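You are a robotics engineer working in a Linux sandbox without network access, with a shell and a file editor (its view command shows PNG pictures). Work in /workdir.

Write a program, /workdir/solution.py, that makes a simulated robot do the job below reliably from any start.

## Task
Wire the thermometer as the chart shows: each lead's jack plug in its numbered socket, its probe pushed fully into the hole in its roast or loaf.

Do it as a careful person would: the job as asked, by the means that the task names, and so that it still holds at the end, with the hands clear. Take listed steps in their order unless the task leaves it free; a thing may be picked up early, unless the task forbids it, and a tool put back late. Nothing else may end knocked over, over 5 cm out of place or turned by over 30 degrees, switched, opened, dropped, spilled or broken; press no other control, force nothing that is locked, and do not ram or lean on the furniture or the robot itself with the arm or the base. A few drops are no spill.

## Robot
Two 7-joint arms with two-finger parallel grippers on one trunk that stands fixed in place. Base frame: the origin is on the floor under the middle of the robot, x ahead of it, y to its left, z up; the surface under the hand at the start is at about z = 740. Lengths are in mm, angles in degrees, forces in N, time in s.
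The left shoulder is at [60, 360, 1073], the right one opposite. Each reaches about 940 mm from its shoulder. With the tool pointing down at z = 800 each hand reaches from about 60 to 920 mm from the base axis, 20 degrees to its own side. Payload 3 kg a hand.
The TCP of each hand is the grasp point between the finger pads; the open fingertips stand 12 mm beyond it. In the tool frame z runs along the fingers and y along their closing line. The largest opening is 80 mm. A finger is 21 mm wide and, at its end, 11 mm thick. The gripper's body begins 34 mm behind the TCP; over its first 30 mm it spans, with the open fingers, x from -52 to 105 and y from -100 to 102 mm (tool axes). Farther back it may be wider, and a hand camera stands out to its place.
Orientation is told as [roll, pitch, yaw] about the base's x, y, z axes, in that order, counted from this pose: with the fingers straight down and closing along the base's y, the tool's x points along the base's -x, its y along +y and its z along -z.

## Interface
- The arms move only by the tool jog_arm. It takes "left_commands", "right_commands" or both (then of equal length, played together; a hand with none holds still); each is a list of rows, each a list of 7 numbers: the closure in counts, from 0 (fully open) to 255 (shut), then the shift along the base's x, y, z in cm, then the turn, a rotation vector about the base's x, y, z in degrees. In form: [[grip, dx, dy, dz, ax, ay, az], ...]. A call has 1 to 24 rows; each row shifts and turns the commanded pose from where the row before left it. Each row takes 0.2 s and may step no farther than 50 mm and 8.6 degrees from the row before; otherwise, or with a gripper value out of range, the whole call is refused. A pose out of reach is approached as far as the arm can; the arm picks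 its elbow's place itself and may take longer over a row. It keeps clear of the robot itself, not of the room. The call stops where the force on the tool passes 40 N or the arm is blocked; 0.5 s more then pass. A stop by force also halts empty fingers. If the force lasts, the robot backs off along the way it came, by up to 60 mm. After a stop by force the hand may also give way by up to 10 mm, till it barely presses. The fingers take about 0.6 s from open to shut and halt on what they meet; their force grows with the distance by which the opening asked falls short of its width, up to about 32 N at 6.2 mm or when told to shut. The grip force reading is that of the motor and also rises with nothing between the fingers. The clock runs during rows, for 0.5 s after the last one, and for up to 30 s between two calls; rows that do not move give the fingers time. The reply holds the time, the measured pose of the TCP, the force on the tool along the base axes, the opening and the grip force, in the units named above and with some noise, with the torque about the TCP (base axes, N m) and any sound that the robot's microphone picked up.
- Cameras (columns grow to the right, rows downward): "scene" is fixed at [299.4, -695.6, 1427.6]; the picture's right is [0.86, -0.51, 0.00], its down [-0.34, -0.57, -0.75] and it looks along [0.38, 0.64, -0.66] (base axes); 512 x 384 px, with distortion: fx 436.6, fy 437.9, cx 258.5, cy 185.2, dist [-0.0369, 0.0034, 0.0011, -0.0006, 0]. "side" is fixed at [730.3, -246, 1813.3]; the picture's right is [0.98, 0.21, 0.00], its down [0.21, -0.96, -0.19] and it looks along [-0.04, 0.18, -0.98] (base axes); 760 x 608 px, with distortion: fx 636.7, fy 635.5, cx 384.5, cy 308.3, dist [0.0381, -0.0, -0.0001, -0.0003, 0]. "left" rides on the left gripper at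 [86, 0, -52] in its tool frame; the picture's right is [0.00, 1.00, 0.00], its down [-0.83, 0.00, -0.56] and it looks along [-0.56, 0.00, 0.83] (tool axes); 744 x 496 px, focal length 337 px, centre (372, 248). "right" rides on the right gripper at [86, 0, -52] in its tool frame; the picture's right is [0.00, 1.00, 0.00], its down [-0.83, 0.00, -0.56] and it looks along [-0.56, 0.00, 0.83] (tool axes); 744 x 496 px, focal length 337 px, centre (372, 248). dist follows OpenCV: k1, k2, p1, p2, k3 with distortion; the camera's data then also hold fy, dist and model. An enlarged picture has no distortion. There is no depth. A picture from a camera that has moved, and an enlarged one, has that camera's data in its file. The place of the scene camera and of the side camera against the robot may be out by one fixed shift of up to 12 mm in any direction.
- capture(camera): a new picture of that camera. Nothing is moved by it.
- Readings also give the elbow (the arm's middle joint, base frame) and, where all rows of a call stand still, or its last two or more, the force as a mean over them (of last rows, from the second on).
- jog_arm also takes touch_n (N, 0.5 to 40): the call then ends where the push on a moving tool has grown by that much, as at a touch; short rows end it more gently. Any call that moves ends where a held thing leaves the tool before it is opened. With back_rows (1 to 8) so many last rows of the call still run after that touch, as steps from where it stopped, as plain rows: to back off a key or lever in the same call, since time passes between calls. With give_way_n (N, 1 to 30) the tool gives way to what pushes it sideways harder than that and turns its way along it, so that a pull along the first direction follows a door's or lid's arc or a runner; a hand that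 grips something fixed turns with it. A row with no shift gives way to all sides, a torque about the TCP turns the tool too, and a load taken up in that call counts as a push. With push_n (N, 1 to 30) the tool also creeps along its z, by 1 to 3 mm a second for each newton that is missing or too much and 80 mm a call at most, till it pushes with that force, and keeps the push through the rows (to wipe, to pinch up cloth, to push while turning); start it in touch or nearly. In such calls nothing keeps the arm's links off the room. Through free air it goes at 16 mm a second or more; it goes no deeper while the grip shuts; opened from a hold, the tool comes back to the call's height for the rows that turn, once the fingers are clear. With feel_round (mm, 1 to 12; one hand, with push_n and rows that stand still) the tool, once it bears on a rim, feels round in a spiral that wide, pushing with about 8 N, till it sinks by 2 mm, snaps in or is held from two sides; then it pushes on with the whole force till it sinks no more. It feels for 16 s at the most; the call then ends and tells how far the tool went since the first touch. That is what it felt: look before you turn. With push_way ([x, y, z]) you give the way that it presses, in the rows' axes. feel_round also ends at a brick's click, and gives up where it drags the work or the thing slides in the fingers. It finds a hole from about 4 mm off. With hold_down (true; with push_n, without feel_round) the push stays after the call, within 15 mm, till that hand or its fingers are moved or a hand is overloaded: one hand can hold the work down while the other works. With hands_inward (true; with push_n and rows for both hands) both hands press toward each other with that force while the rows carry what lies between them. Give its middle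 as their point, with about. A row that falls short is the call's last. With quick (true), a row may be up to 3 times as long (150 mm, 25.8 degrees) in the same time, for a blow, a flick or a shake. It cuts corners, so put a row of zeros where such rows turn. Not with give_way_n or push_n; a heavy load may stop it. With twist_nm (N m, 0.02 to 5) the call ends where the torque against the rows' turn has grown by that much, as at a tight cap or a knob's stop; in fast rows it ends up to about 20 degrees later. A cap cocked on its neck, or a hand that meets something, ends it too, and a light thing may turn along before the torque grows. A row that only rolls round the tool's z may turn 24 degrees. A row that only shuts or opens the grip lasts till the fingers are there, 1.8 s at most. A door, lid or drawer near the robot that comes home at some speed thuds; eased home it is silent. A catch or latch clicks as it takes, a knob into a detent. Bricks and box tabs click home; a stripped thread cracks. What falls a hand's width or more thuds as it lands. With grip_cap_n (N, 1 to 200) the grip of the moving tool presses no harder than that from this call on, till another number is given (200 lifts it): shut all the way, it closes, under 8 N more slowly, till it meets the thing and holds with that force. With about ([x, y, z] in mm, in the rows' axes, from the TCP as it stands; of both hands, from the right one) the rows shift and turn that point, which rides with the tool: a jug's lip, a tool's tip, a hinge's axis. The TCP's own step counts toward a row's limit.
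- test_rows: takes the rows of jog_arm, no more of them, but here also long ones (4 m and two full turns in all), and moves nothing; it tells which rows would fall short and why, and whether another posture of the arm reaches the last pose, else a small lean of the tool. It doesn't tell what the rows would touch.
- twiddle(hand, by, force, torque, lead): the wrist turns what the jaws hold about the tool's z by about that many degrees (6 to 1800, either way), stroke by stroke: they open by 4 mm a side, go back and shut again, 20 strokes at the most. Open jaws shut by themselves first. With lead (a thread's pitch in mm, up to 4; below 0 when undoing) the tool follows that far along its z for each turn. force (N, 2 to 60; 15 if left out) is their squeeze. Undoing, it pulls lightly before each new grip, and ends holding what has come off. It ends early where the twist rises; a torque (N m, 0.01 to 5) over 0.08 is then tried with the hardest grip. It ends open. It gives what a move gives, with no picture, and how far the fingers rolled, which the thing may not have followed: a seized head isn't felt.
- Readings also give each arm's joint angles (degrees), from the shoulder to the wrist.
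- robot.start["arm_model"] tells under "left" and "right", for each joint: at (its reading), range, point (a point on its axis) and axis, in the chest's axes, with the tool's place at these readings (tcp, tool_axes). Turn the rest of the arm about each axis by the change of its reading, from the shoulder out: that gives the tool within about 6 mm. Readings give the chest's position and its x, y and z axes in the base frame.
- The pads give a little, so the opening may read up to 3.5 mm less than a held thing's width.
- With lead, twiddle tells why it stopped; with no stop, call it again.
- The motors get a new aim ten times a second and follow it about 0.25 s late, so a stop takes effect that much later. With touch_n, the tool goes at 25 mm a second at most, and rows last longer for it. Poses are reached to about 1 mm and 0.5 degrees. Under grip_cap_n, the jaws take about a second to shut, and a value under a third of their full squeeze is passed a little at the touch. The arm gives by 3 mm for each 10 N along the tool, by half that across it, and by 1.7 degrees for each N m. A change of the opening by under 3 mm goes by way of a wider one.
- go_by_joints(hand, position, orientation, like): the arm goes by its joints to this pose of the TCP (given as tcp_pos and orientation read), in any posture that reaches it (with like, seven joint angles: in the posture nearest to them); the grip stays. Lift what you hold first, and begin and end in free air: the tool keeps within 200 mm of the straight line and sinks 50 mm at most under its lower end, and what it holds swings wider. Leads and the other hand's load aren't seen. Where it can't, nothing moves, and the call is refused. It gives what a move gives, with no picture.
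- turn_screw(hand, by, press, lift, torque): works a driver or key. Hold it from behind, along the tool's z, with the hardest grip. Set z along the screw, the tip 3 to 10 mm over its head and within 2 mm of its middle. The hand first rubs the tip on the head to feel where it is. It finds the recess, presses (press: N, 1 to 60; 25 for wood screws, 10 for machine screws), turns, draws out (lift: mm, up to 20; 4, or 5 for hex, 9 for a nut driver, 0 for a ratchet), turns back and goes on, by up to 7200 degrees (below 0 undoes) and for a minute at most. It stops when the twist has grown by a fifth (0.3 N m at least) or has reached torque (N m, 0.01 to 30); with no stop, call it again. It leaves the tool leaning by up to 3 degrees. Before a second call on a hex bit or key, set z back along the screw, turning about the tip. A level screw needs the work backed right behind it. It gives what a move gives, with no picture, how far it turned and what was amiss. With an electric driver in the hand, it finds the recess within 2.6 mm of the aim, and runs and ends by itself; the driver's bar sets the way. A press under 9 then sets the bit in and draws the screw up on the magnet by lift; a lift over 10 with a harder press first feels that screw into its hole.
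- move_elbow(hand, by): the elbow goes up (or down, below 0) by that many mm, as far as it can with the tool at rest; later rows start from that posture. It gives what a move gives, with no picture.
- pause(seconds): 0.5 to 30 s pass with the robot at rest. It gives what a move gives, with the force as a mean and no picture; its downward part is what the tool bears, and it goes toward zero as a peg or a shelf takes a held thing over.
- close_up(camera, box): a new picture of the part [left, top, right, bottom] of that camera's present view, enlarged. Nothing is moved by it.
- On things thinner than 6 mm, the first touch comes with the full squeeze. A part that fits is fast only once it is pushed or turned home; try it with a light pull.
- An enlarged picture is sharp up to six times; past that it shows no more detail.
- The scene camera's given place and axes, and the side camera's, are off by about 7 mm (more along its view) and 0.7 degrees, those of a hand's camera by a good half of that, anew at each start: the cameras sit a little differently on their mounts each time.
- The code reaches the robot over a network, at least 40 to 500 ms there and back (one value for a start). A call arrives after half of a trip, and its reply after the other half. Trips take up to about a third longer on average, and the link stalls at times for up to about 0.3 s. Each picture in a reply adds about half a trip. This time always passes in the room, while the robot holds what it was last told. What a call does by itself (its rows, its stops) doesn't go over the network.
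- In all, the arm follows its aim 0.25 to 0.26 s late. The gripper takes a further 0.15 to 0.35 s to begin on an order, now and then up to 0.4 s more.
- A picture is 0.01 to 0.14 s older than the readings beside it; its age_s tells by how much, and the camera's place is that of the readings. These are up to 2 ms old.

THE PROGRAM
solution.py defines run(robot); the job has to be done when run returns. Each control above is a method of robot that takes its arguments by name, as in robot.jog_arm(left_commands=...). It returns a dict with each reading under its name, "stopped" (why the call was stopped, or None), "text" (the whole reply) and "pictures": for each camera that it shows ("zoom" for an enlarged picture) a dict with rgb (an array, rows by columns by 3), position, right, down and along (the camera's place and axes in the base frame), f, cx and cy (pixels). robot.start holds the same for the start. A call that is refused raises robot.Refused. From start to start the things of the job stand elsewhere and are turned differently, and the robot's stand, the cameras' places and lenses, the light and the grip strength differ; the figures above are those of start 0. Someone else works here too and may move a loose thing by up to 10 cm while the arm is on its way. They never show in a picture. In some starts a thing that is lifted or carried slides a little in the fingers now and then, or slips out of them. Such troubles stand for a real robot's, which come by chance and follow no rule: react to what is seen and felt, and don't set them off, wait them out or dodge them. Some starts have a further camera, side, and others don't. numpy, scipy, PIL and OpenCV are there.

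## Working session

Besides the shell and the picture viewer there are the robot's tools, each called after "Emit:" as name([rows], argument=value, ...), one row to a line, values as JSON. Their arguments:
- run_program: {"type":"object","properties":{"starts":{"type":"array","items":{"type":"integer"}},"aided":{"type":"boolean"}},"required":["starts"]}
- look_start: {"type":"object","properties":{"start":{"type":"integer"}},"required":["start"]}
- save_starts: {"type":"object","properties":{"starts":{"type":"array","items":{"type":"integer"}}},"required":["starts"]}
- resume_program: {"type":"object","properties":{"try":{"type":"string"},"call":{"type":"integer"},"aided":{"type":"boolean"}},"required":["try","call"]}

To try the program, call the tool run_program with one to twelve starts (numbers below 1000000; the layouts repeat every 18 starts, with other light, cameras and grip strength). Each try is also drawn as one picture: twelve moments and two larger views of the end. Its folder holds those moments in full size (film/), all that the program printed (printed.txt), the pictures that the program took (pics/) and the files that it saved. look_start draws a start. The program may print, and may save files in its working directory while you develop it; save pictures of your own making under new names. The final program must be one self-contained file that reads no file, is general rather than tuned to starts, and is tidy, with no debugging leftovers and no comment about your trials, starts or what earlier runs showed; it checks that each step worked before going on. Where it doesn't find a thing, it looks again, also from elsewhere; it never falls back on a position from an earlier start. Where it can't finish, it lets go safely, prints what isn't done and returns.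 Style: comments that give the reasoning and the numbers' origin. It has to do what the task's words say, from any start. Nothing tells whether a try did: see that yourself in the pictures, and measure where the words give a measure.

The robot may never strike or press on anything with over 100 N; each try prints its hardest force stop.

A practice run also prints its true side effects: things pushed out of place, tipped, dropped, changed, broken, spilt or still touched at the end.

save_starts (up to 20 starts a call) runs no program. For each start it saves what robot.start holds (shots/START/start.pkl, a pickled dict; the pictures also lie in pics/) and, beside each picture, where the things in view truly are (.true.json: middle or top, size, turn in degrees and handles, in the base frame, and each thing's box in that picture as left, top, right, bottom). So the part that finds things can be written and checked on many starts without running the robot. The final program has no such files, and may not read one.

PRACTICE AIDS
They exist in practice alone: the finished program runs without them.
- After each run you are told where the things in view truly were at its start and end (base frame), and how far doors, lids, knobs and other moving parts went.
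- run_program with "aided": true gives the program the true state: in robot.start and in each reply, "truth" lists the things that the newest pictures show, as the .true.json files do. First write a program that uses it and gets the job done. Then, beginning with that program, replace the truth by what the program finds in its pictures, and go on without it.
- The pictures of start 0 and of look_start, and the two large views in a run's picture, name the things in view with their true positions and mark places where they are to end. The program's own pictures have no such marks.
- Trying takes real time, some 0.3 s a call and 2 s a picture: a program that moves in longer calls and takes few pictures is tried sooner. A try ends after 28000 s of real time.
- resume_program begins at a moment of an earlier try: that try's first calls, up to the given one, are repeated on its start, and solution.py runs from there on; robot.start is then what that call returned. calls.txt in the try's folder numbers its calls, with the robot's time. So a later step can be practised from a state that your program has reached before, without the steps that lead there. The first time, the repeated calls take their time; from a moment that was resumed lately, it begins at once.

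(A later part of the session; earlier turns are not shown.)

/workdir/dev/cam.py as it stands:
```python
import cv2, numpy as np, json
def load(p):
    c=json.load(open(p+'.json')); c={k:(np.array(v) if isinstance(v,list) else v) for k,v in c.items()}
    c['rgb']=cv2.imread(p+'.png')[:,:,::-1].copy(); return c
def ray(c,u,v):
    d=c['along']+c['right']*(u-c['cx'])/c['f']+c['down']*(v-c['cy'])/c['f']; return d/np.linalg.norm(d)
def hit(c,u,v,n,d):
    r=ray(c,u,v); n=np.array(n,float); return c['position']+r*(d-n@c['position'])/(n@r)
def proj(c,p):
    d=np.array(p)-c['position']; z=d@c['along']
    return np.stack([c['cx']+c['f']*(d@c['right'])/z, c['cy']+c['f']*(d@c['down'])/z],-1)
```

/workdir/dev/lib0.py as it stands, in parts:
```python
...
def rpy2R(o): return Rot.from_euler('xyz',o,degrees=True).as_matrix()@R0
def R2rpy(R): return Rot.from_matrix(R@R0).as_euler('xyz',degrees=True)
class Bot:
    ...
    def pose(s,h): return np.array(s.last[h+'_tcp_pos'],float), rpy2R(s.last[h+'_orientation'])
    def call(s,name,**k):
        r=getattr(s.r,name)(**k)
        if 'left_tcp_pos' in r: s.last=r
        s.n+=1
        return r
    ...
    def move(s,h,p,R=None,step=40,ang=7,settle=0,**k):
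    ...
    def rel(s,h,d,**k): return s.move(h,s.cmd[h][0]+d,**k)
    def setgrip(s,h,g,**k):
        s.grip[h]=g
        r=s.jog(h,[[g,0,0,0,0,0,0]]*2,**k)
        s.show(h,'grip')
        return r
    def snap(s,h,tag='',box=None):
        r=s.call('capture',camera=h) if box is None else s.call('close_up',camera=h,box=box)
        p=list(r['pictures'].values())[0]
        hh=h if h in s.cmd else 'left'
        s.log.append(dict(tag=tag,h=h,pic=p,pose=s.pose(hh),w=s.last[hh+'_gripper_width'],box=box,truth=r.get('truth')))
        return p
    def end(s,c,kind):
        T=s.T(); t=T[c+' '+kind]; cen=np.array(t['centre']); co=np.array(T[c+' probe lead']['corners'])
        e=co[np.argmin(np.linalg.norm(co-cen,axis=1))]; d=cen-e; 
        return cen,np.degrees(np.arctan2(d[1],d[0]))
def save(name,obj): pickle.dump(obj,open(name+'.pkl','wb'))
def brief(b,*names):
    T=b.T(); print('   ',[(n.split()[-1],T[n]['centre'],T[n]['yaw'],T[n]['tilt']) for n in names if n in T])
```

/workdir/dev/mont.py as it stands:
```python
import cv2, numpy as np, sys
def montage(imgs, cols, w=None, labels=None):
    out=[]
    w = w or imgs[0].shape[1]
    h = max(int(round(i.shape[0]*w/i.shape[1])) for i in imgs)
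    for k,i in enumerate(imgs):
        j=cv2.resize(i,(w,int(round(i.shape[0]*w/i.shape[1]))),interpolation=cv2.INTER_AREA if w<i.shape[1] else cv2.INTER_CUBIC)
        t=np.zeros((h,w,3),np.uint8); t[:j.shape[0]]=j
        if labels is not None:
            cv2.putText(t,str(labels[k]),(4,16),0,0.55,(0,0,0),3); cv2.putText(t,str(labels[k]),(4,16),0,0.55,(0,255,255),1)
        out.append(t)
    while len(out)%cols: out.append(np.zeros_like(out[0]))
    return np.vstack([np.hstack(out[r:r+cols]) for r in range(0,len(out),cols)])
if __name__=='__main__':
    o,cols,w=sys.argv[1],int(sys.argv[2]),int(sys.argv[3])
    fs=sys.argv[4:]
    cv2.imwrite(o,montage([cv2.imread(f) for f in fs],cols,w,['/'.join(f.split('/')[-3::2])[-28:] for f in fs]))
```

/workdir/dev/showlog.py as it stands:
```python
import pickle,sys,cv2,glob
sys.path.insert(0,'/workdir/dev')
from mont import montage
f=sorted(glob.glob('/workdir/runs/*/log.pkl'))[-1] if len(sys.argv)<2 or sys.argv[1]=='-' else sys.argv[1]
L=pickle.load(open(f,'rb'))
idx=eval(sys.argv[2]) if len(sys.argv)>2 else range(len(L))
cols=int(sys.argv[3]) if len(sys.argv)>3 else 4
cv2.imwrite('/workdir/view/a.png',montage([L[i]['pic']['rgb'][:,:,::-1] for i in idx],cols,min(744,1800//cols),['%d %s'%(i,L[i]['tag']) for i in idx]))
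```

```bash
cd /workdir && cat dev/e6.py dev/e5.py dev/ba.py; python3 -c "
import pickle
m=pickle.load(open('runs/002_start0/arm_model.pkl','rb')); print(m)
s=pickle.load(open('shots/0/start.pkl','rb')); print(s.keys()); print(s['text'])
"
```

```text
def run(robot):
    b=Bot(robot); h='right'; TH=30
    Z=[250,300,494,463]
    b.move('left',[500,450,1000])
    b.setgrip(h,250)
    b.move(h,[640,10,850],rpy2R([0,0,0]))
    for th,z,x in ((0,800,700),(10,795,710),(20,795,720),(30,795,730),(35,795,735),(0,840,720),(0,820,700)):
        R=rpy2R([0,-th,0])
        b.move(h,[690,10,z],R); b.move(h,[x,10,z],R)
        b.move(h,[765,10,z],R,touch_n=2,step=1.5); print('FACE',th,b.pose(h)[0],b.last['right_joint angles'])
        b.rel(h,[-20,0,0])
    b.snap(h,'t'); print(b.T()['grey thermometer'])
    b.move(h,[600,-200,900],rpy2R([0,0,0]))
    c,yaw=b.end('yellow','jack plug'); print(c,yaw)
    u=np.array([np.cos(np.radians(yaw)),np.sin(np.radians(yaw)),0])
    R=rpy2R([0,-TH,yaw])
    tcp=c-u*14; tcp[2]=756
    b.grip[h]=180
    b.move(h,tcp+[0,0,100],R)
    b.move(h,tcp+[0,0,6],R); b.snap(h,'above',Z)
    b.move(h,tcp+[0,0,-6],R,touch_n=3,step=1)
    b.rel(h,[0,0,.5]); b.snap(h,'down',Z)
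    b.setgrip(h,255); b.snap(h,'grip',Z)
    b.rel(h,[0,0,60]); b.snap(h,'lift',Z)
    b.move(h,[640,29,830],rpy2R([0,-TH,0])); b.snap(h,'carry'); b.snap(h,'carry',Z)
    b.move(h,[705,29,785]); b.snap(h,'pre',Z); print(b.T()['yellow jack plug'])
    b.move(h,[715,29,795]); b.snap(h,'pre',Z); print(b.T()['yellow jack plug'])
    save('log',b.log)
def run(robot):
    b=Bot(robot); h='right'
    b.move('left',[500,450,1000])
    b.setgrip(h,250)
    for th in (0,10,20,30,35,42,50):
        R=rpy2R([0,-th,0])
        b.move(h,[640,-490,810],R)
        for k in range(2):
            b.move(h,[640,-490,745],R,touch_n=2,step=3); print('TABLE',th,b.pose(h)[0])
            b.rel(h,[0,0,6])
        b.rel(h,[0,0,30])
    b.move(h,[640,-40,850],rpy2R([0,0,0]))
    for th,z in ((0,800),(10,795),(20,795),(25,795),(30,795),(35,795),(0,835),(0,815),(0,825)):
        R=rpy2R([0,-th,0])
        b.move(h,[700,-40,z],R)
        for k in range(2):
            b.move(h,[765,-40,z],R,touch_n=2,step=3); print('FACE',th,b.pose(h)[0])
            b.rel(h,[-6,0,0])
        b.rel(h,[-20,0,0])
    b.snap(h,'t'); print(b.T()['grey thermometer'])
    b.move(h,[600,-200,900],rpy2R([0,0,0]))
    b.setgrip(h,0)
    for c,k in (('yellow','jack plug'),('red','probe'),('blue','probe'),('green','jack plug')):
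        cen,yaw=b.end(c,k)
        R=rpy2R([0,15,yaw+90])
        cam=cen+[0,0,200]-200*np.tan(np.radians(0))*np.array([1,0,0])
        p=cam-R@[86,0,-52]
        b.move(h,p,R); b.call('pause',seconds=.5)
        u=372;v=248-337*np.tan(np.radians(19))
        b.snap(h,k,[u-105,v-70,u+105,v+70])
    save('log',b.log)
import pickle,sys,cv2,numpy as np
sys.path.insert(0,'dev')
from cam import *
from scipy.spatial.transform import Rotation as Rot
from scipy.optimize import least_squares
np.set_printoptions(precision=2,suppress=True,linewidth=150)
L=pickle.load(open(sys.argv[1],'rb'))
def rings(rgb):
    g=cv2.cvtColor(rgb,cv2.COLOR_RGB2GRAY)
    out=[]
    m=(g>120).astype(np.uint8)
    cs,hi=cv2.findContours(m,cv2.RETR_CCOMP,cv2.CHAIN_APPROX_NONE)
    for c,h in zip(cs,hi[0]):
        if h[3]<0 and h[2]>=0 and 20<len(c)<200:
            (x,y),(a,b),t=cv2.fitEllipse(c)
            if abs(cv2.contourArea(c)/(np.pi*a*b/4)-1)<0.02:
                mm=np.zeros_like(m); cv2.ellipse(mm,((x,y),(a+5,b+5),t),1,-1)
                mi=np.zeros_like(m); cv2.ellipse(mi,((x,y),(a*.7,b*.7),t),1,-1)
                hi_=np.percentile(g[mm>0],80); lo=np.percentile(g[mm>0],10)
                w=np.clip((g-lo)/(hi_-lo),0,1); w=np.clip((w-.3)/.4,0,1); w[mi>0]=1; w*=mm
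                M=cv2.moments(w); out.append((M['m10']/M['m00'],M['m01']/M['m00'],a,b))
    return np.array(out)
for h in ('left','right'):
    X0=np.array([[763,-40+y,785] for y in (54,18,-18,-54)],float)
    obs=[]
    for l in L:
        if l['h']!=h or l['tag']!='ba': continue
        c=l['pic']; r=rings(c['rgb']); p,R=l['pose']
        C=np.stack([c['right'],c['down'],c['along']],1)
        C0=np.array([[0,1,0],[-.8274,0,-.5616],[-.5616,0,.8274]]).T; k=float(sys.argv[2])
        c['position']=c['position']*(1-k)+k*(p+R@[86,0,-52]); C=Rot.from_matrix(C*(1-k)+k*R@C0).as_matrix()
        for i,u in enumerate(proj(c,X0)):
            d=np.linalg.norm(r[:,:2]-u,axis=1)
            if d.min()<18: obs.append((c,C,i,r[d.argmin(),:2],R))
    def res(x):
        X=x[6:18].reshape(4,3); o=[]
        for c,C,i,u,R in obs:
            Cc=C@Rot.from_rotvec(x[3:6]/57.3).as_matrix(); pc=c['position']+R@x[:3]
            d=Cc.T@(X[i]-pc); o+=list(np.array([c['cx'],c['cy']])-.5+c['f']*x[18]*d[:2]/d[2]-u)
        return np.r_[o,(x[18]-1)*W]
    for W in (1e5,):
        s=least_squares(res,np.r_[np.zeros(6),X0.ravel(),1],loss='soft_l1',f_scale=.5)
        print(h,len(obs),'rms',np.sqrt(np.mean(s.fun**2)).round(3),s.x[:6],s.x[18].round(4)); print(s.x[6:18].reshape(4,3).ravel())
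        print('  sd',np.sqrt(np.diag(np.linalg.inv(s.jac.T@s.jac))*np.mean(s.fun**2))[:9])
{'left': {'at': [11.52, 6.44, 5.37, 106.43, -0.65, 67.15, 17.11], 'range': [[-164.0, 164.0], [-99.0, 99.0], [-164.0, 164.0], [6.0, 174.0], [-164.0, 164.0], [-33.0, 179.0], [-209.0, 119.0]], 'point': [[60.0, 360.0, 0.0], [60.0, 360.0, 0.0], [94.7, 352.9, 314.0], [173.2, 329.1, 304.8], [542.3, 216.4, 231.7], [542.3, 216.4, 231.7], [626.4, 190.5, 124.8]], 'axis': [[0.0, 0.0, -1.0], [0.1997, 0.9798, 0.0], [-0.1099, 0.0224, -0.9937], [0.29, 0.957, -0.0105], [-0.8808, 0.2711, 0.3882], [0.2942, 0.9557, 0.0], [-0.0001, 0.0001, 1.0]], 'slides': [False, False, False, False, False, False, False], 'tcp': [626.4, 190.5, 24.8], 'tool_axes': [[-1.0, 0.0, -0.0001], [0.0, 1.0, -0.0001], [0.0001, -0.0001, -1.0]]}, 'right': {'at': [4.45, 6.33, 4.75, 112.59, -0.6, 61.1, 9.47], 'range': [[-164.0, 164.0], [-99.0, 99.0], [-164.0, 164.0], [6.0, 174.0], [-164.0, 164.0], [-33.0, 179.0], [-209.0, 119.0]], 'point': [[60.0, -360.0, 0.0], [60.0, -360.0, 0.0], [94.7, -357.3, 314.1], [175.7, -344.1, 305.0], [546.7, -283.1, 191.7], [546.7, -283.1, 191.7], [633.6, -268.6, 84.7]], 'axis': [[0.0, 0.0, 1.0], [-0.0777, 0.997, 0.0], [0.1099, 0.0086, 0.9939], [-0.1595, 0.9872, 0.0091], [0.8636, 0.144, -0.4832], [-0.1645, 0.9864, 0.0], [0.0001, 0.0, -1.0]], 'slides': [False, False, False, False, False, False, False], 'tcp': [633.6, -268.6, -15.3], 'tool_axes': [[-1.0, 0.0, -0.0001], [0.0, 1.0, 0.0], [0.0001, 0.0, -1.0]]}}
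dict_keys(['stopped', 'text', 'time', 'left_tcp_pos', 'left_orientation', 'left_wrist_force', 'left_torque', 'left_gripper_width', 'left_finger_force', 'left_joint angles', 'left_elbow', 'right_tcp_pos', 'right_orientation', 'right_wrist_force', 'right_torque', 'right_gripper_width', 'right_finger_force', 'right_joint angles', 'right_elbow', 'chest position', 'chest axes', 'pictures'])
time: 0.0
left_tcp_pos: [625.8, 190.8, 1098.3]
left_orientation: [0.0, 0.0, -0.1]
left_wrist_force: [-0.3, -0.8, -0.2]
left_torque: [-0.03, 0.0, -0.03]
left_gripper_width: 80.0
left_finger_force: 0.1
left_joint angles: [11.5, 6.4, 5.4, 106.4, -0.7, 67.2, 17.1]
left_elbow: [174.0, 330.3, 1375.0]
right_tcp_pos: [633.2, -268.0, 1056.6]
right_orientation: [0.0, -0.1, 0.0]
right_wrist_force: [0.3, -0.1, 0.3]
right_torque: [0.01, 0.0, 0.0]
right_gripper_width: 79.9
right_finger_force: 0.0
right_joint angles: [4.5, 6.3, 4.8, 112.6, -0.6, 61.1, 9.5]
right_elbow: [175.7, -342.9, 1378.9]
chest position: [0.7, -0.2, 1073.7]
chest axes: [[1.0, 0.0, 0.0], [0.0, 1.0, 0.0], [0.0, 0.0, 1.0]]
```

```bash
cd /workdir && cat > dev/e8.py <<'EOF'
def run(robot):
    b=Bot(robot)
    T={}
    for cam in ('scene','left','right'):
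        r=b.call('capture',camera=cam)
        for t in r['truth']: T[t['name']]=t
    for h,names,other,park in (('right',('pork roast','meat loaf'),'left',[500,450,1000]),('left',('bread loaf','beef roast'),'right',[500,-450,1000])):
        b.move(other,park,rpy2R([0,0,0]))
        for n in names:
            if n not in T:
                r=b.call('capture',camera=h)
                for t in r['truth']: T[t['name']]=t
            t=T[n]; print(t)
            c=np.array(t['centre']); yaw=t['yaw']+90; u=np.array([np.cos(np.radians(yaw)),np.sin(np.radians(yaw)),0]); v=np.array([-u[1],u[0],0])
            f=c-u*t['size'][1]/2*0-u*50
            for k,(back,side,up,th) in enumerate(((120,0,80,20),(120,50,80,20),(120,-50,80,20),(70,0,15,20))):
                p=f-u*back+v*side; p[2]=780+up
                b.move(h,p,rpy2R([0,-th,yaw]),settle=2)
                pic=b.snap(h,n)
                d=np.array([f[0],f[1],780])-pic['position']; z=d@pic['along']
                x=pic['cx']+pic['f']*(d@pic['right'])/z; y=pic['cy']+pic['f']*(d@pic['down'])/z
                b.snap(h,n+' z',[x-93,y-62,x+93,y+62])
            b.rel(h,[-30,0,100])
    save('log',b.log)
EOF
cat dev/lib0.py dev/e8.py > solution.py
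```

```text
(no output)
```

Emit:
run_program(starts=[3], aided=true)

```text
start 3: the program ran to its end; ended at 54 s after 58 calls; force stops 0; side effects: none; picture: runs/010_start3/film.png
truly, at the start (base frame, mm): blue probe lead middle [646.0, -23.0, 742.0]; blue jack plug middle [640.0, 248.0, 746.0], turned -177.0 degrees; blue probe middle [654.0, -319.0, 747.0], turned 1.0 degrees; yellow probe lead middle [595.0, 62.0, 742.0]; yellow jack plug middle [583.0, -209.0, 746.0], turned 179.0 degrees; yellow probe middle [610.0, 358.0, 747.0], turned -4.0 degrees; green probe lead middle [689.0, 56.0, 742.0]; green jack plug middle [680.0, -215.0, 746.0], turned 180.0 degrees; green probe middle [699.0, 352.0, 747.0], turned -3.0 degrees; red probe lead middle [563.0, -19.0, 742.0]; red jack plug middle [577.0, 251.0, 746.0], turned 179.0 degrees; red probe middle [548.0, -315.0, 747.0], turned -4.0 degrees; bread loaf middle [842.0, 208.0, 794.0], turned -86.0 degrees; beef roast middle [826.0, 348.0, 786.0], turned -86.0 degrees; grey thermometer middle [813.0, 10.0, 804.0], turned -90.0 degrees; pork roast middle [856.0, -191.0, 782.0], turned -91.0 degrees
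truly, at the end (base frame, mm): blue probe lead middle [646.0, -23.0, 742.0]; blue jack plug middle [640.0, 248.0, 746.0], turned -177.0 degrees; blue probe middle [654.0, -319.0, 747.0], turned 1.0 degrees; yellow probe lead middle [595.0, 62.0, 742.0]; yellow jack plug middle [583.0, -209.0, 746.0], turned 179.0 degrees; green probe lead middle [689.0, 56.0, 742.0]; green jack plug middle [680.0, -215.0, 746.0], turned 180.0 degrees; green probe middle [699.0, 352.0, 747.0], turned -3.0 degrees; red probe lead middle [563.0, -19.0, 742.0]; red jack plug middle [577.0, 251.0, 746.0], turned 179.0 degrees; red probe middle [548.0, -315.0, 747.0], turned -4.0 degrees; beef roast middle [826.0, 348.0, 786.0], turned -86.0 degrees; roasting tin middle [835.0, 278.0, 749.0], turned -86.0 degrees; bread loaf middle [842.0, 208.0, 794.0], turned -86.0 degrees; yellow poultry board middle [628.0, 575.0, 744.0], turned -90.0 degrees; grey thermometer middle [813.0, 10.0, 804.0], turned -90.0 degrees
2, 0.4, -0.6] w 79.9 0.0  
11 move [ 685.2 -238.   860. ] right [688.1, -236.4, 861.0] [0.1, -20.1, -1.2] F [1.2, -0.4, -0.2] w 79.9 0.2  
14 move [ 736.  -188.9  795. ] right [737.0, -189.6, 794.0] [0.0, -20.0, -1.2] F [-0.4, 0.0, -0.3] w 79.9 0.1  
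17 move [ 706.  -188.9  895. ] right [708.7, -187.1, 894.1] [0.0, -20.0, -1.1] F [0.8, -0.6, -0.5] w 79.9 0.1  
{'name': 'meat loaf', 'centre': [857.0, -331.0, 780.0], 'size': [102.0, 170.0, 73.0], 'yaw': -91.0, 'tilt': 0, 'foot_top_z': [744.0, 817.0]}
19 move [ 687. -328.  860.] right [689.4, -326.8, 859.3] [0.0, -20.0, -1.1] F [-0.3, -0.2, -0.7] w 79.9 0.0  
22 move [ 687.9 -278.   860. ] right [691.5, -277.4, 860.1] [0.1, -19.9, -1.2] F [-0.6, 0.2, 0.4] w 79.9 0.0  
25 move [ 686.2 -378.   860. ] right [686.3, -376.5, 859.5] [0.1, -20.0, -1.2] F [0.2, -0.5, 0.2] w 79.9 0.0  
28 move [ 737.  -328.9  795. ] right [738.1, -325.2, 794.1] [0.0, -19.9, -1.1] F [0.6, 0.0, -0.5] w 79.9 0.2  
31 move [ 707.  -328.9  895. ] right [705.0, -328.1, 892.2] [0.0, -20.0, -1.2] F [-0.5, 1.1, -1.6] w 79.9 0.1  
32 move [ 500. -450. 1000.] right [501.1, -448.6, 999.4] [0.3, -0.1, -0.1] F [-0.6, -0.1, -1.2] w 79.9 0.1  
{'name': 'bread loaf', 'centre': [842.0, 208.0, 794.0], 'size': [101.0, 175.0, 101.0], 'yaw': -86.0, 'tilt': 0, 'foot_top_z': [744.0, 845.0]}
33 move [672.4 196.1 860. ] left [673.0, 195.0, 858.5] [0.0, -19.7, 3.9] F [0.0, -0.9, 0.3] w 80.1 0.0  
36 move [668.9 246.  860. ] left [669.1, 247.2, 859.8] [0.0, -19.7, 3.9] F [-0.4, 0.5, 0.7] w 80.1 0.0  
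39 move [675.9 146.3 860. ] left [676.6, 146.8, 862.6] [0.0, -19.7, 3.9] F [0.5, 0.1, -0.4] w 80.1 0.0  
42 move [722.3 199.6 795. ] left [724.5, 199.6, 793.0] [0.0, -19.7, 3.9] F [0.0, -0.8, 0.7] w 80.1 0.1  
45 move [692.3 199.6 895. ] left [691.8, 201.9, 895.1] [0.0, -19.9, 3.8] F [0.0, -0.5, -0.3] w 80.1 0.1  
{'name': 'beef roast', 'centre': [826.0, 348.0, 786.0], 'size': [98.0, 160.0, 85.0], 'yaw': -86.0, 'tilt': 0, 'foot_top_z': [744.0, 829.0]}
46 move [656.4 336.1 860. ] left [654.1, 337.6, 859.0] [0.0, -19.7, 3.9] F [0.5, 1.0, 0.2] w 80.1 0.0  
49 move [652.9 386.  860. ] left [651.6, 386.0, 861.5] [0.0, -19.7, 3.9] F [-0.5, 0.9, -0.1] w 80.1 0.1  
52 move [659.9 286.3 860. ] left [658.5, 286.1, 858.9] [0.0, -19.7, 3.9] F [0.1, 1.0, 0.2] w 80.1 0.1  
55 move [706.3 339.6 795. ] left [703.5, 340.7, 793.5] [0.0, -19.7, 3.9] F [0.5, 0.7, 0.6] w 80.1 0.0  
58 move [676.3 339.6 895. ] left [675.8, 339.2, 891.9] [0.0, -19.7, 3.9] F [-0.1, -0.4, 0.1] w 80.1 0.0
```

```bash
cd /workdir && python3 dev/showlog.py - "[0,1,6,7,8,9,14,15,16,17,22,23,24,25,30,31]" 4
```

```text
(no output)
```

View /workdir/view/a.png

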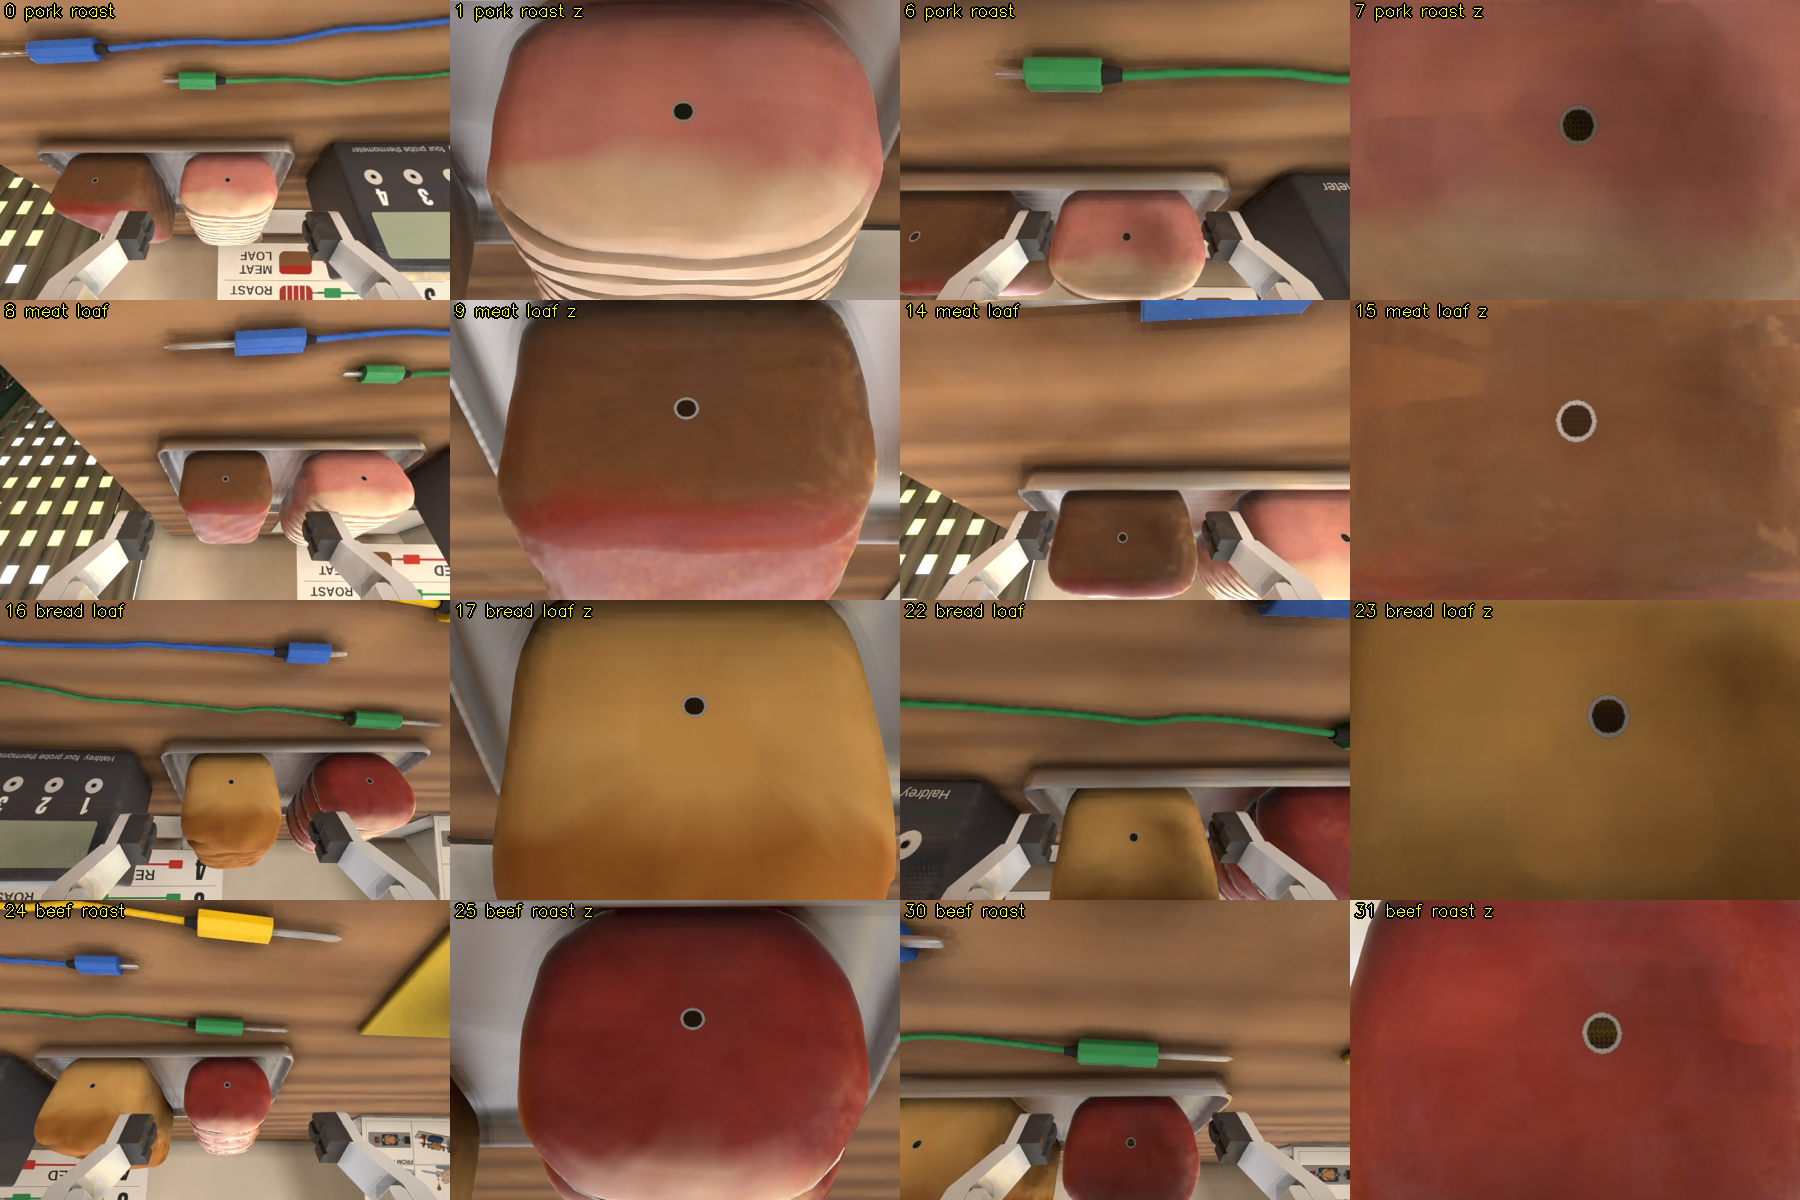

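```bash
cd /workdir && cat > dev/tri.py <<'EOF'
import pickle,sys,cv2,numpy as np
sys.path.insert(0,'dev')
from cam import *
np.set_printoptions(precision=2,suppress=True,linewidth=150)
L=pickle.load(open('runs/010_start3/log.pkl','rb'))
from collections import defaultdict
obs=defaultdict(list)
for l in L:
    if not l['tag'].endswith(' z'): continue
    c=l['pic']; g=c['rgb'].max(2).astype(np.float32)
    g=cv2.GaussianBlur(g,(0,0),1.5)
    best=None
    for s in (8,11,15,20):
        r=cv2.GaussianBlur(g,(0,0),s*1.6)-cv2.GaussianBlur(g,(0,0),s*.7)
        r[:80]=0;r[-120:]=0;r[:,:200]=0;r[:,-200:]=0
        y,x=np.unravel_index(r.argmax(),r.shape)
        if best is None or r.max()>best[0]: best=(r.max(),x,y,s)
    _,x,y,s=best
    lo=g[y,x]; hi=np.median(g[y-45:y+45,x-45:x+45])
    m=(g<(lo+hi)/2).astype(np.uint8); n,lab=cv2.connectedComponents(m); mm=(lab==lab[y,x]).astype(np.uint8)
    cs,_=cv2.findContours(mm,cv2.RETR_EXTERNAL,cv2.CHAIN_APPROX_NONE); (x,y),(a,b),t=cv2.fitEllipse(cs[0])
    obs[l['tag']].append((c,x+.5,y+.5,a,b))
for k,o in obs.items():
    A=np.zeros((3,3));B=np.zeros(3)
    for c,x,y,a,b in o:
        d=ray(c,x,y); M=np.eye(3)-np.outer(d,d); A+=M;B+=M@c['position']
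    X=np.linalg.solve(A,B); print(k,X,[ (np.round(max(a,b)*((X-c['position'])@c['along'])/c['f'],2), np.round(np.linalg.norm(np.cross(X-c['position'],ray(c,x,y))),2)) for c,x,y,a,b in o])
EOF
python3 dev/tri.py
```

```text
pork roast z [ 777.39 -187.81  782.5 ] [(np.float64(4.94), np.float64(0.29)), (np.float64(5.09), np.float64(0.45)), (np.float64(5.16), np.float64(0.73)), (np.float64(5.16), np.float64(1.34))]
meat loaf z [ 774.74 -327.9   782.89] [(np.float64(4.45), np.float64(1.84)), (np.float64(4.51), np.float64(0.85)), (np.float64(4.57), np.float64(0.31)), (np.float64(4.77), np.float64(1.35))]
bread loaf z [758.93 207.07 782.48] [(np.float64(5.04), np.float64(0.14)), (np.float64(5.15), np.float64(0.65)), (np.float64(5.25), np.float64(0.4)), (np.float64(5.21), np.float64(0.83))]
beef roast z [749.08 347.41 782.89] [(np.float64(4.68), np.float64(0.23)), (np.float64(4.78), np.float64(0.95)), (np.float64(4.86), np.float64(0.83)), (np.float64(5.14), np.float64(0.36))]
```

```bash
cd /workdir && cat > dev/e9.py <<'EOF'
def look(b,h,pt,tag,half=40):
    pic=b.snap(h,tag+' full')
    d=np.array(pt,float)-pic['position']; z=d@pic['along']
    x=pic['cx']+pic['f']*(d@pic['right'])/z; y=pic['cy']+pic['f']*(d@pic['down'])/z
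    w=max(62,half*pic['f']/z)
    x=np.clip(x,w,744-w); y=np.clip(y,w/1.5,496-w/1.5)
    return b.snap(h,tag,[x-w,y-w/1.5,x+w,y+w/1.5])
def aim(cam,pt,hint):
    a=np.array(pt,float)-cam; a/=np.linalg.norm(a)
    r=np.cross(a,[0,0,1.]); r/=np.linalg.norm(r); r=-r
    d=np.cross(a,r)
    C=np.stack([r,d,a],1); C0=np.array([[0,1,0],[-.8274,0,-.5616],[-.5616,0,.8274]]).T
    R=C@C0.T
    return np.array(cam)-R@[86,0,-52],R
def run(robot):
    b=Bot(robot); h='right'; TH=15
    Z=[250,300,494,463]
    N=('blue probe','pork roast','roasting tin')
    p,R=aim(np.array([600,60,930.]),[740,-190,782],0); print(p,R2rpy(R))
    b.move('left',p,R)
    b.move(h,[600,-300,900],rpy2R([0,0,0]))
    b.last=dict(b.last,truth=b.call('capture',camera='scene')['truth'])
    c,yaw=b.end('blue','probe'); print(c,yaw)
    u=np.array([np.cos(np.radians(yaw)),np.sin(np.radians(yaw)),0])
    R=rpy2R([0,-TH,yaw])
    tcp=c-u*32; tcp[2]=755
    b.grip[h]=165
    b.move(h,tcp+[0,0,100],R)
    b.move(h,tcp+[0,0,30],R); b.snap(h,'above30',Z)
    b.move(h,tcp+[0,0,6],R); b.snap(h,'above',Z)
    b.move(h,tcp+[0,0,-6],R,touch_n=3,step=1)
    b.rel(h,[0,0,.5]); b.snap(h,'down',Z)
    b.setgrip(h,255); b.snap(h,'grip',Z); brief(b,*N)
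    b.rel(h,[0,0,60]); b.snap(h,'lift',Z); brief(b,*N)
    b.move(h,[640,-190,830],rpy2R([0,-TH,-1])); b.snap(h,'carry'); b.snap(h,'carry',Z)
    b.move(h,[675,-188,791],settle=2); b.snap(h,'pre',Z); brief(b,*N)
    look(b,'left',[740,-190,782],'obs',60)
    save('log',b.log)
EOF
cat dev/lib0.py dev/e9.py > solution.py
```

```text
(no output)
```

Emit:
run_program(starts=[3], aided=true)

```text
start 3: the program ran to its end; ended at 26 s after 22 calls; force stops 0; side effects: th blue lead probe is still touched; picture: runs/011_start3/film.png
truly, at the start (base frame, mm): blue probe lead middle [646.0, -23.0, 742.0]; blue jack plug middle [640.0, 248.0, 746.0], turned -177.0 degrees; blue probe middle [654.0, -319.0, 747.0], turned 1.0 degrees; yellow probe lead middle [595.0, 62.0, 742.0]; yellow jack plug middle [583.0, -209.0, 746.0], turned 179.0 degrees; yellow probe middle [610.0, 358.0, 747.0], turned -4.0 degrees; green probe lead middle [689.0, 56.0, 742.0]; green jack plug middle [680.0, -215.0, 746.0], turned 180.0 degrees; green probe middle [699.0, 352.0, 747.0], turned -3.0 degrees; red probe lead middle [563.0, -19.0, 742.0]; red jack plug middle [577.0, 251.0, 746.0], turned 179.0 degrees; red probe middle [548.0, -315.0, 747.0], turned -4.0 degrees; bread loaf middle [842.0, 208.0, 794.0], turned -86.0 degrees; beef roast middle [826.0, 348.0, 786.0], turned -86.0 degrees; grey thermometer middle [813.0, 10.0, 804.0], turned -90.0 degrees; pork roast middle [856.0, -191.0, 782.0], turned -91.0 degrees
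truly, at the end (base frame, mm): blue probe lead middle [619.0, -5.0, 750.0]; blue jack plug middle [638.0, 252.0, 747.0], turned 4.0 degrees; blue probe middle [706.0, -189.0, 783.0], turned 113.0 degrees; yellow probe lead middle [595.0, 62.0, 742.0]; yellow jack plug middle [583.0, -209.0, 746.0], turned 179.0 degrees; green probe lead middle [689.0, 56.0, 742.0]; green jack plug middle [680.0, -215.0, 746.0], turned 180.0 degrees; green probe middle [699.0, 352.0, 747.0], turned -3.0 degrees; red probe lead middle [563.0, -19.0, 742.0]; red jack plug middle [577.0, 251.0, 746.0], turned 179.0 degrees; red probe middle [548.0, -315.0, 747.0], turned -4.0 degrees; pork roast middle [856.0, -191.0, 782.0], turned -91.0 degrees; roasting tin middle [858.0, -261.0, 749.0], turned -91.0 degrees; grey thermometer middle [813.0, 10.0, 804.0], turned -90.0 degrees; meat loaf middle [857.0, -331.0, 780.0], turned -91.0 degrees; bread loaf middle [842.0, 208.0, 794.0], turned -86.0 degrees
[649.1 -27.6 925.4] [ -0.  -28.5 -60.8]
1 move [649.1 -27.6 925.4] left [644.9, -26.2, 925.5] [-0.1, -28.4, -60.8] F [-0.1, -0.2, -1.2] w 80.1 0.1  
2 move [ 600. -300.  900.] right [601.1, -300.6, 903.2] [0.1, 0.0, 0.0] F [-0.4, 0.1, 1.0] w 79.9 0.0  
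[ 654. -319.  747.] -88.83086067209258
4 move [ 653.3 -287.   855. ] right [656.8, -286.8, 855.3] [0.1, -15.0, -88.8] F [0.2, 0.7, -0.1] w 28.3 0.1  
5 move [ 653.3 -287.   785. ] right [654.3, -287.2, 783.9] [0.1, -14.9, -88.8] F [-0.2, 0.2, 1.1] w 28.3 0.1  
7 move [ 653.3 -287.   761. ] right [654.2, -287.1, 760.7] [0.1, -14.9, -88.8] F [1.0, -1.3, -0.1] w 28.3 0.2  
9 move [ 653.3 -287.   749. ] right [654.8, -286.6, 754.2] [0.0, -14.9, -88.8] F [-0.6, -0.6, -0.1] w 28.3 0.0 stopped in row 9 (right hand): the force on the tool changed by as muc 
10 move [ 654.8 -286.6  754.7] right [654.7, -286.6, 754.2] [0.0, -14.9, -88.8] F [-0.2, -0.8, 0.2] w 28.3 0.1  
12 grip right [654.7, -286.6, 754.2] [0.0, -14.9, -88.8] F [0.2, -0.1, -0.4] w 12.8 23.5  
    [('probe', [656.0, -319.0, 747.0], 22.0, 91), ('roast', [856.0, -191.0, 782.0], -91.0, 0), ('tin', [858.0, -261.0, 749.0], -91.0, 0)]
14 move [ 654.8 -286.6  814.7] right [653.3, -286.6, 815.1] [0.0, -14.9, -88.8] F [0.3, -0.7, -0.5] w 12.8 23.2  
    [('probe', [654.0, -319.0, 809.0], 23.0, 91), ('roast', [856.0, -191.0, 782.0], -91.0, 0), ('tin', [858.0, -261.0, 749.0], -91.0, 0)]
16 move [ 640. -190.  830.] right [640.3, -190.5, 830.1] [0.0, -15.0, -0.9] F [-0.4, -0.4, -0.2] w 12.8 23.3  
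19 move [ 675. -188.  791.] right [675.1, -188.2, 789.4] [0.0, -15.1, -1.1] F [-1.5, 0.4, 0.5] w 12.8 22.9  
    [('probe', [706.0, -189.0, 783.0], 113.0, 91), ('roast', [856.0, -191.0, 782.0], -91.0, 0), ('tin', [858.0, -261.0, 749.0], -91.0, 0)]
```

```bash
cd /workdir && python3 dev/showlog.py - "range(10)" 3
```

```text
(no output)
```

View /workdir/view/a.png

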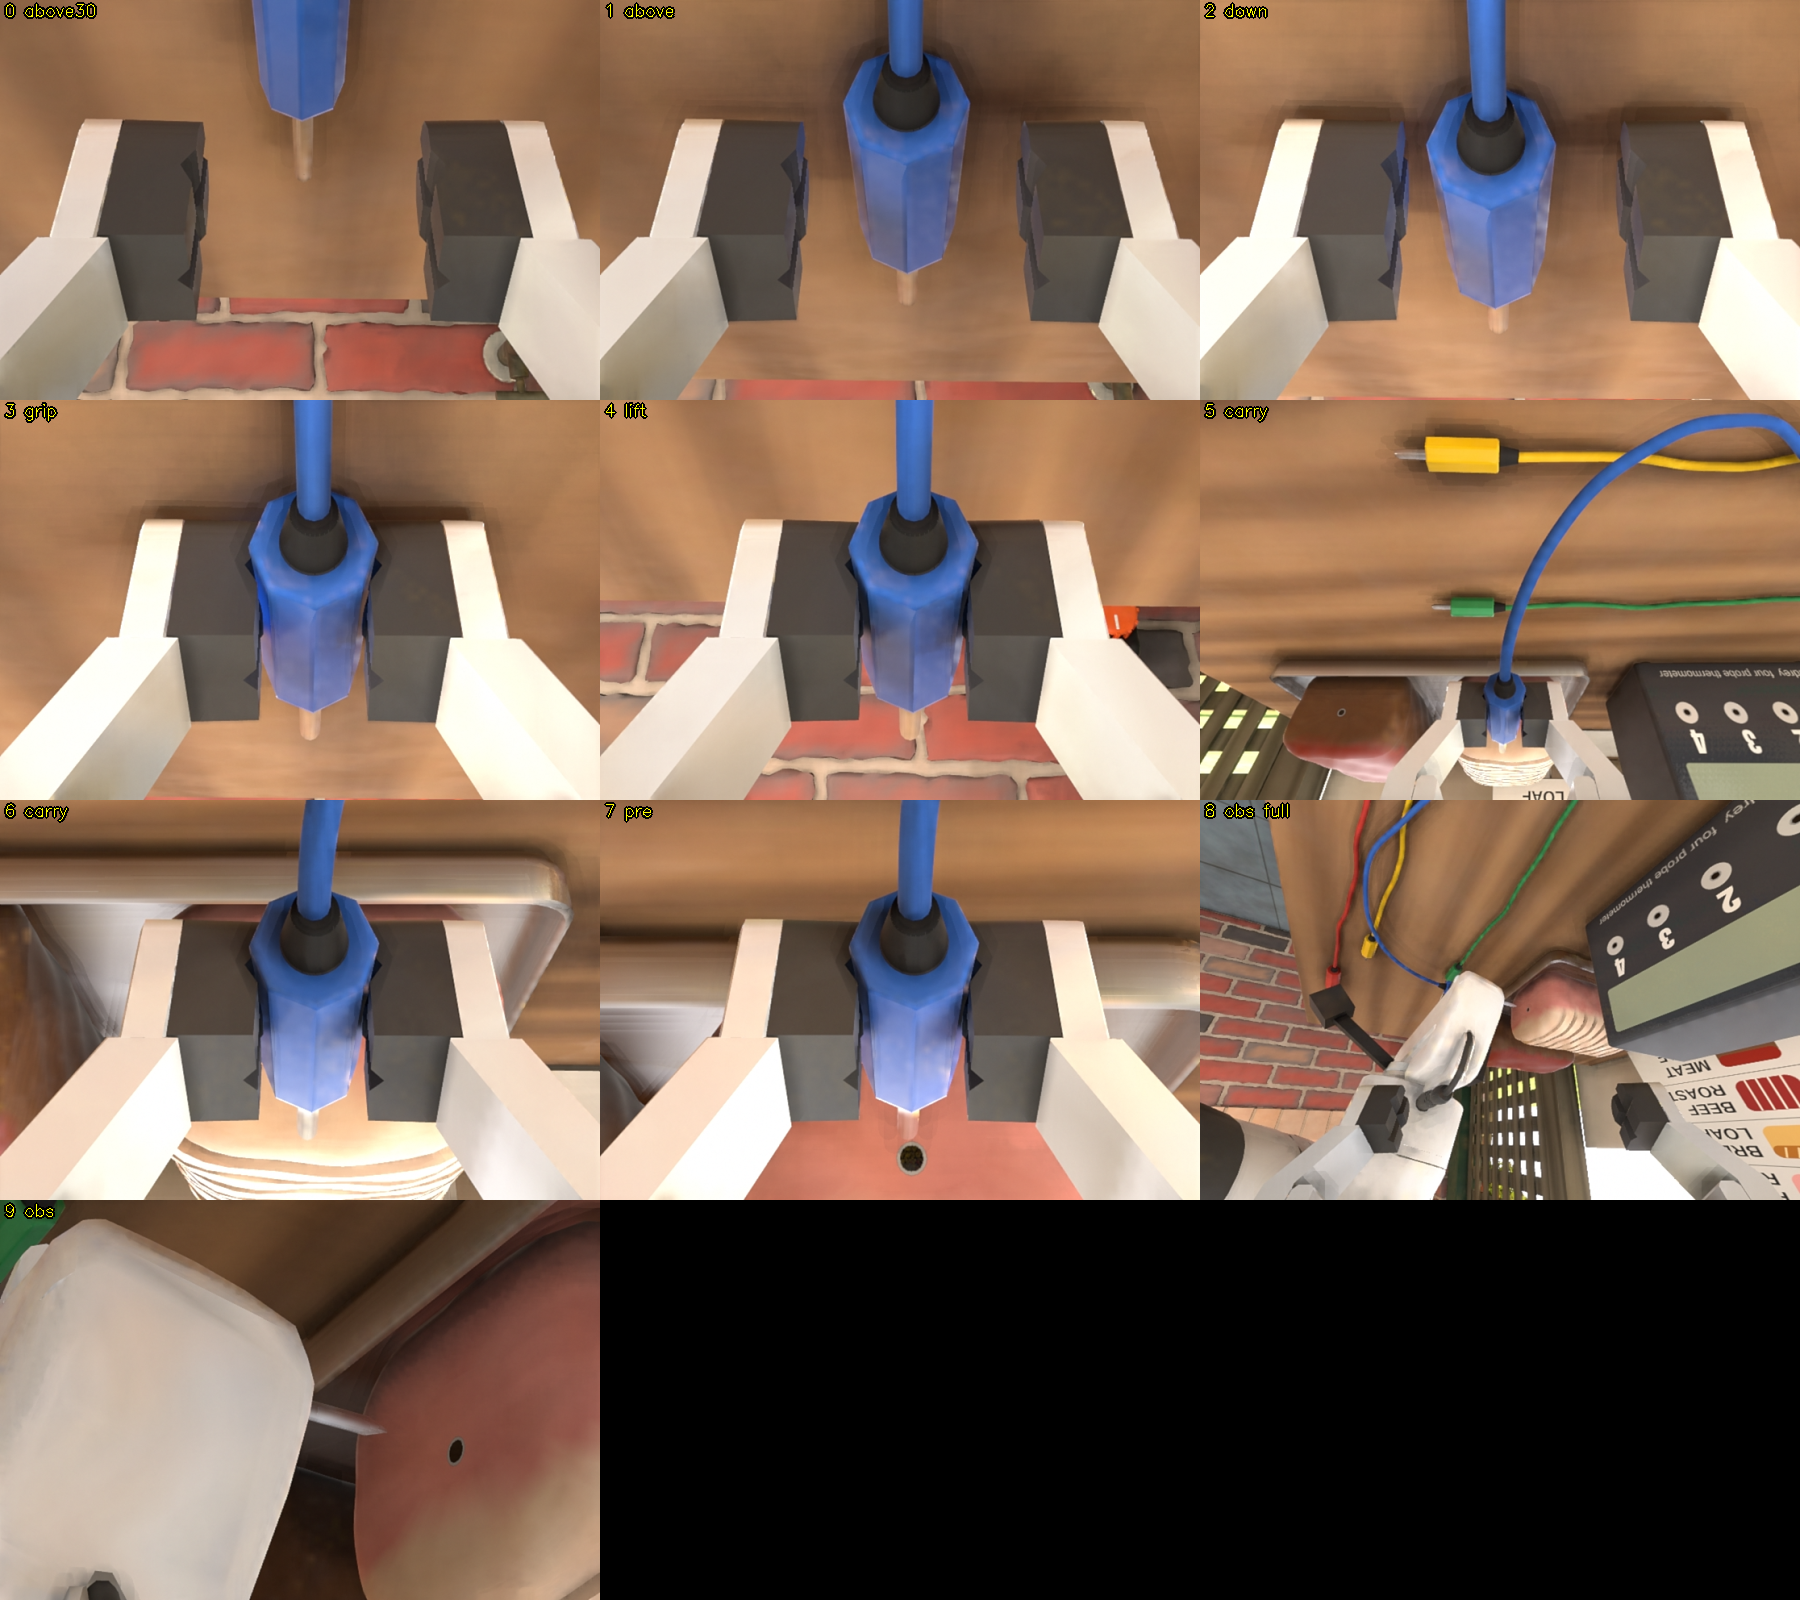

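```bash
cd /workdir && cat > dev/e10.py <<'EOF'
def run(robot):
    b=Bot(robot); h='right'
    b.call('pause',seconds=.5); b.cmd[h]=b.pose(h); b.grip[h]=255
    Z=[250,300,494,463]
    N=('blue probe','pork roast','roasting tin')
    b.move(h,[688,-188.7,789.2],step=3); b.snap(h,'pre',Z); brief(b,*N)
    u=np.array([1,-.0175,0])
    for i in range(30):
        r=b.rel(h,u*2,settle=3); print('     ',b.last.get('right_mean force')); brief(b,*N)
        if i%3==0: b.snap(h,'push',Z)
        if b.last['right_mean force'][0]<-16: break
    b.snap('left','obs')
    for i in range(10):
        r=b.rel(h,-u,settle=3); print('     ',b.last.get('right_mean force')); brief(b,*N)
    save('log',b.log)
EOF
cat dev/lib0.py dev/e10.py > solution.py
```

```text
(no output)
```

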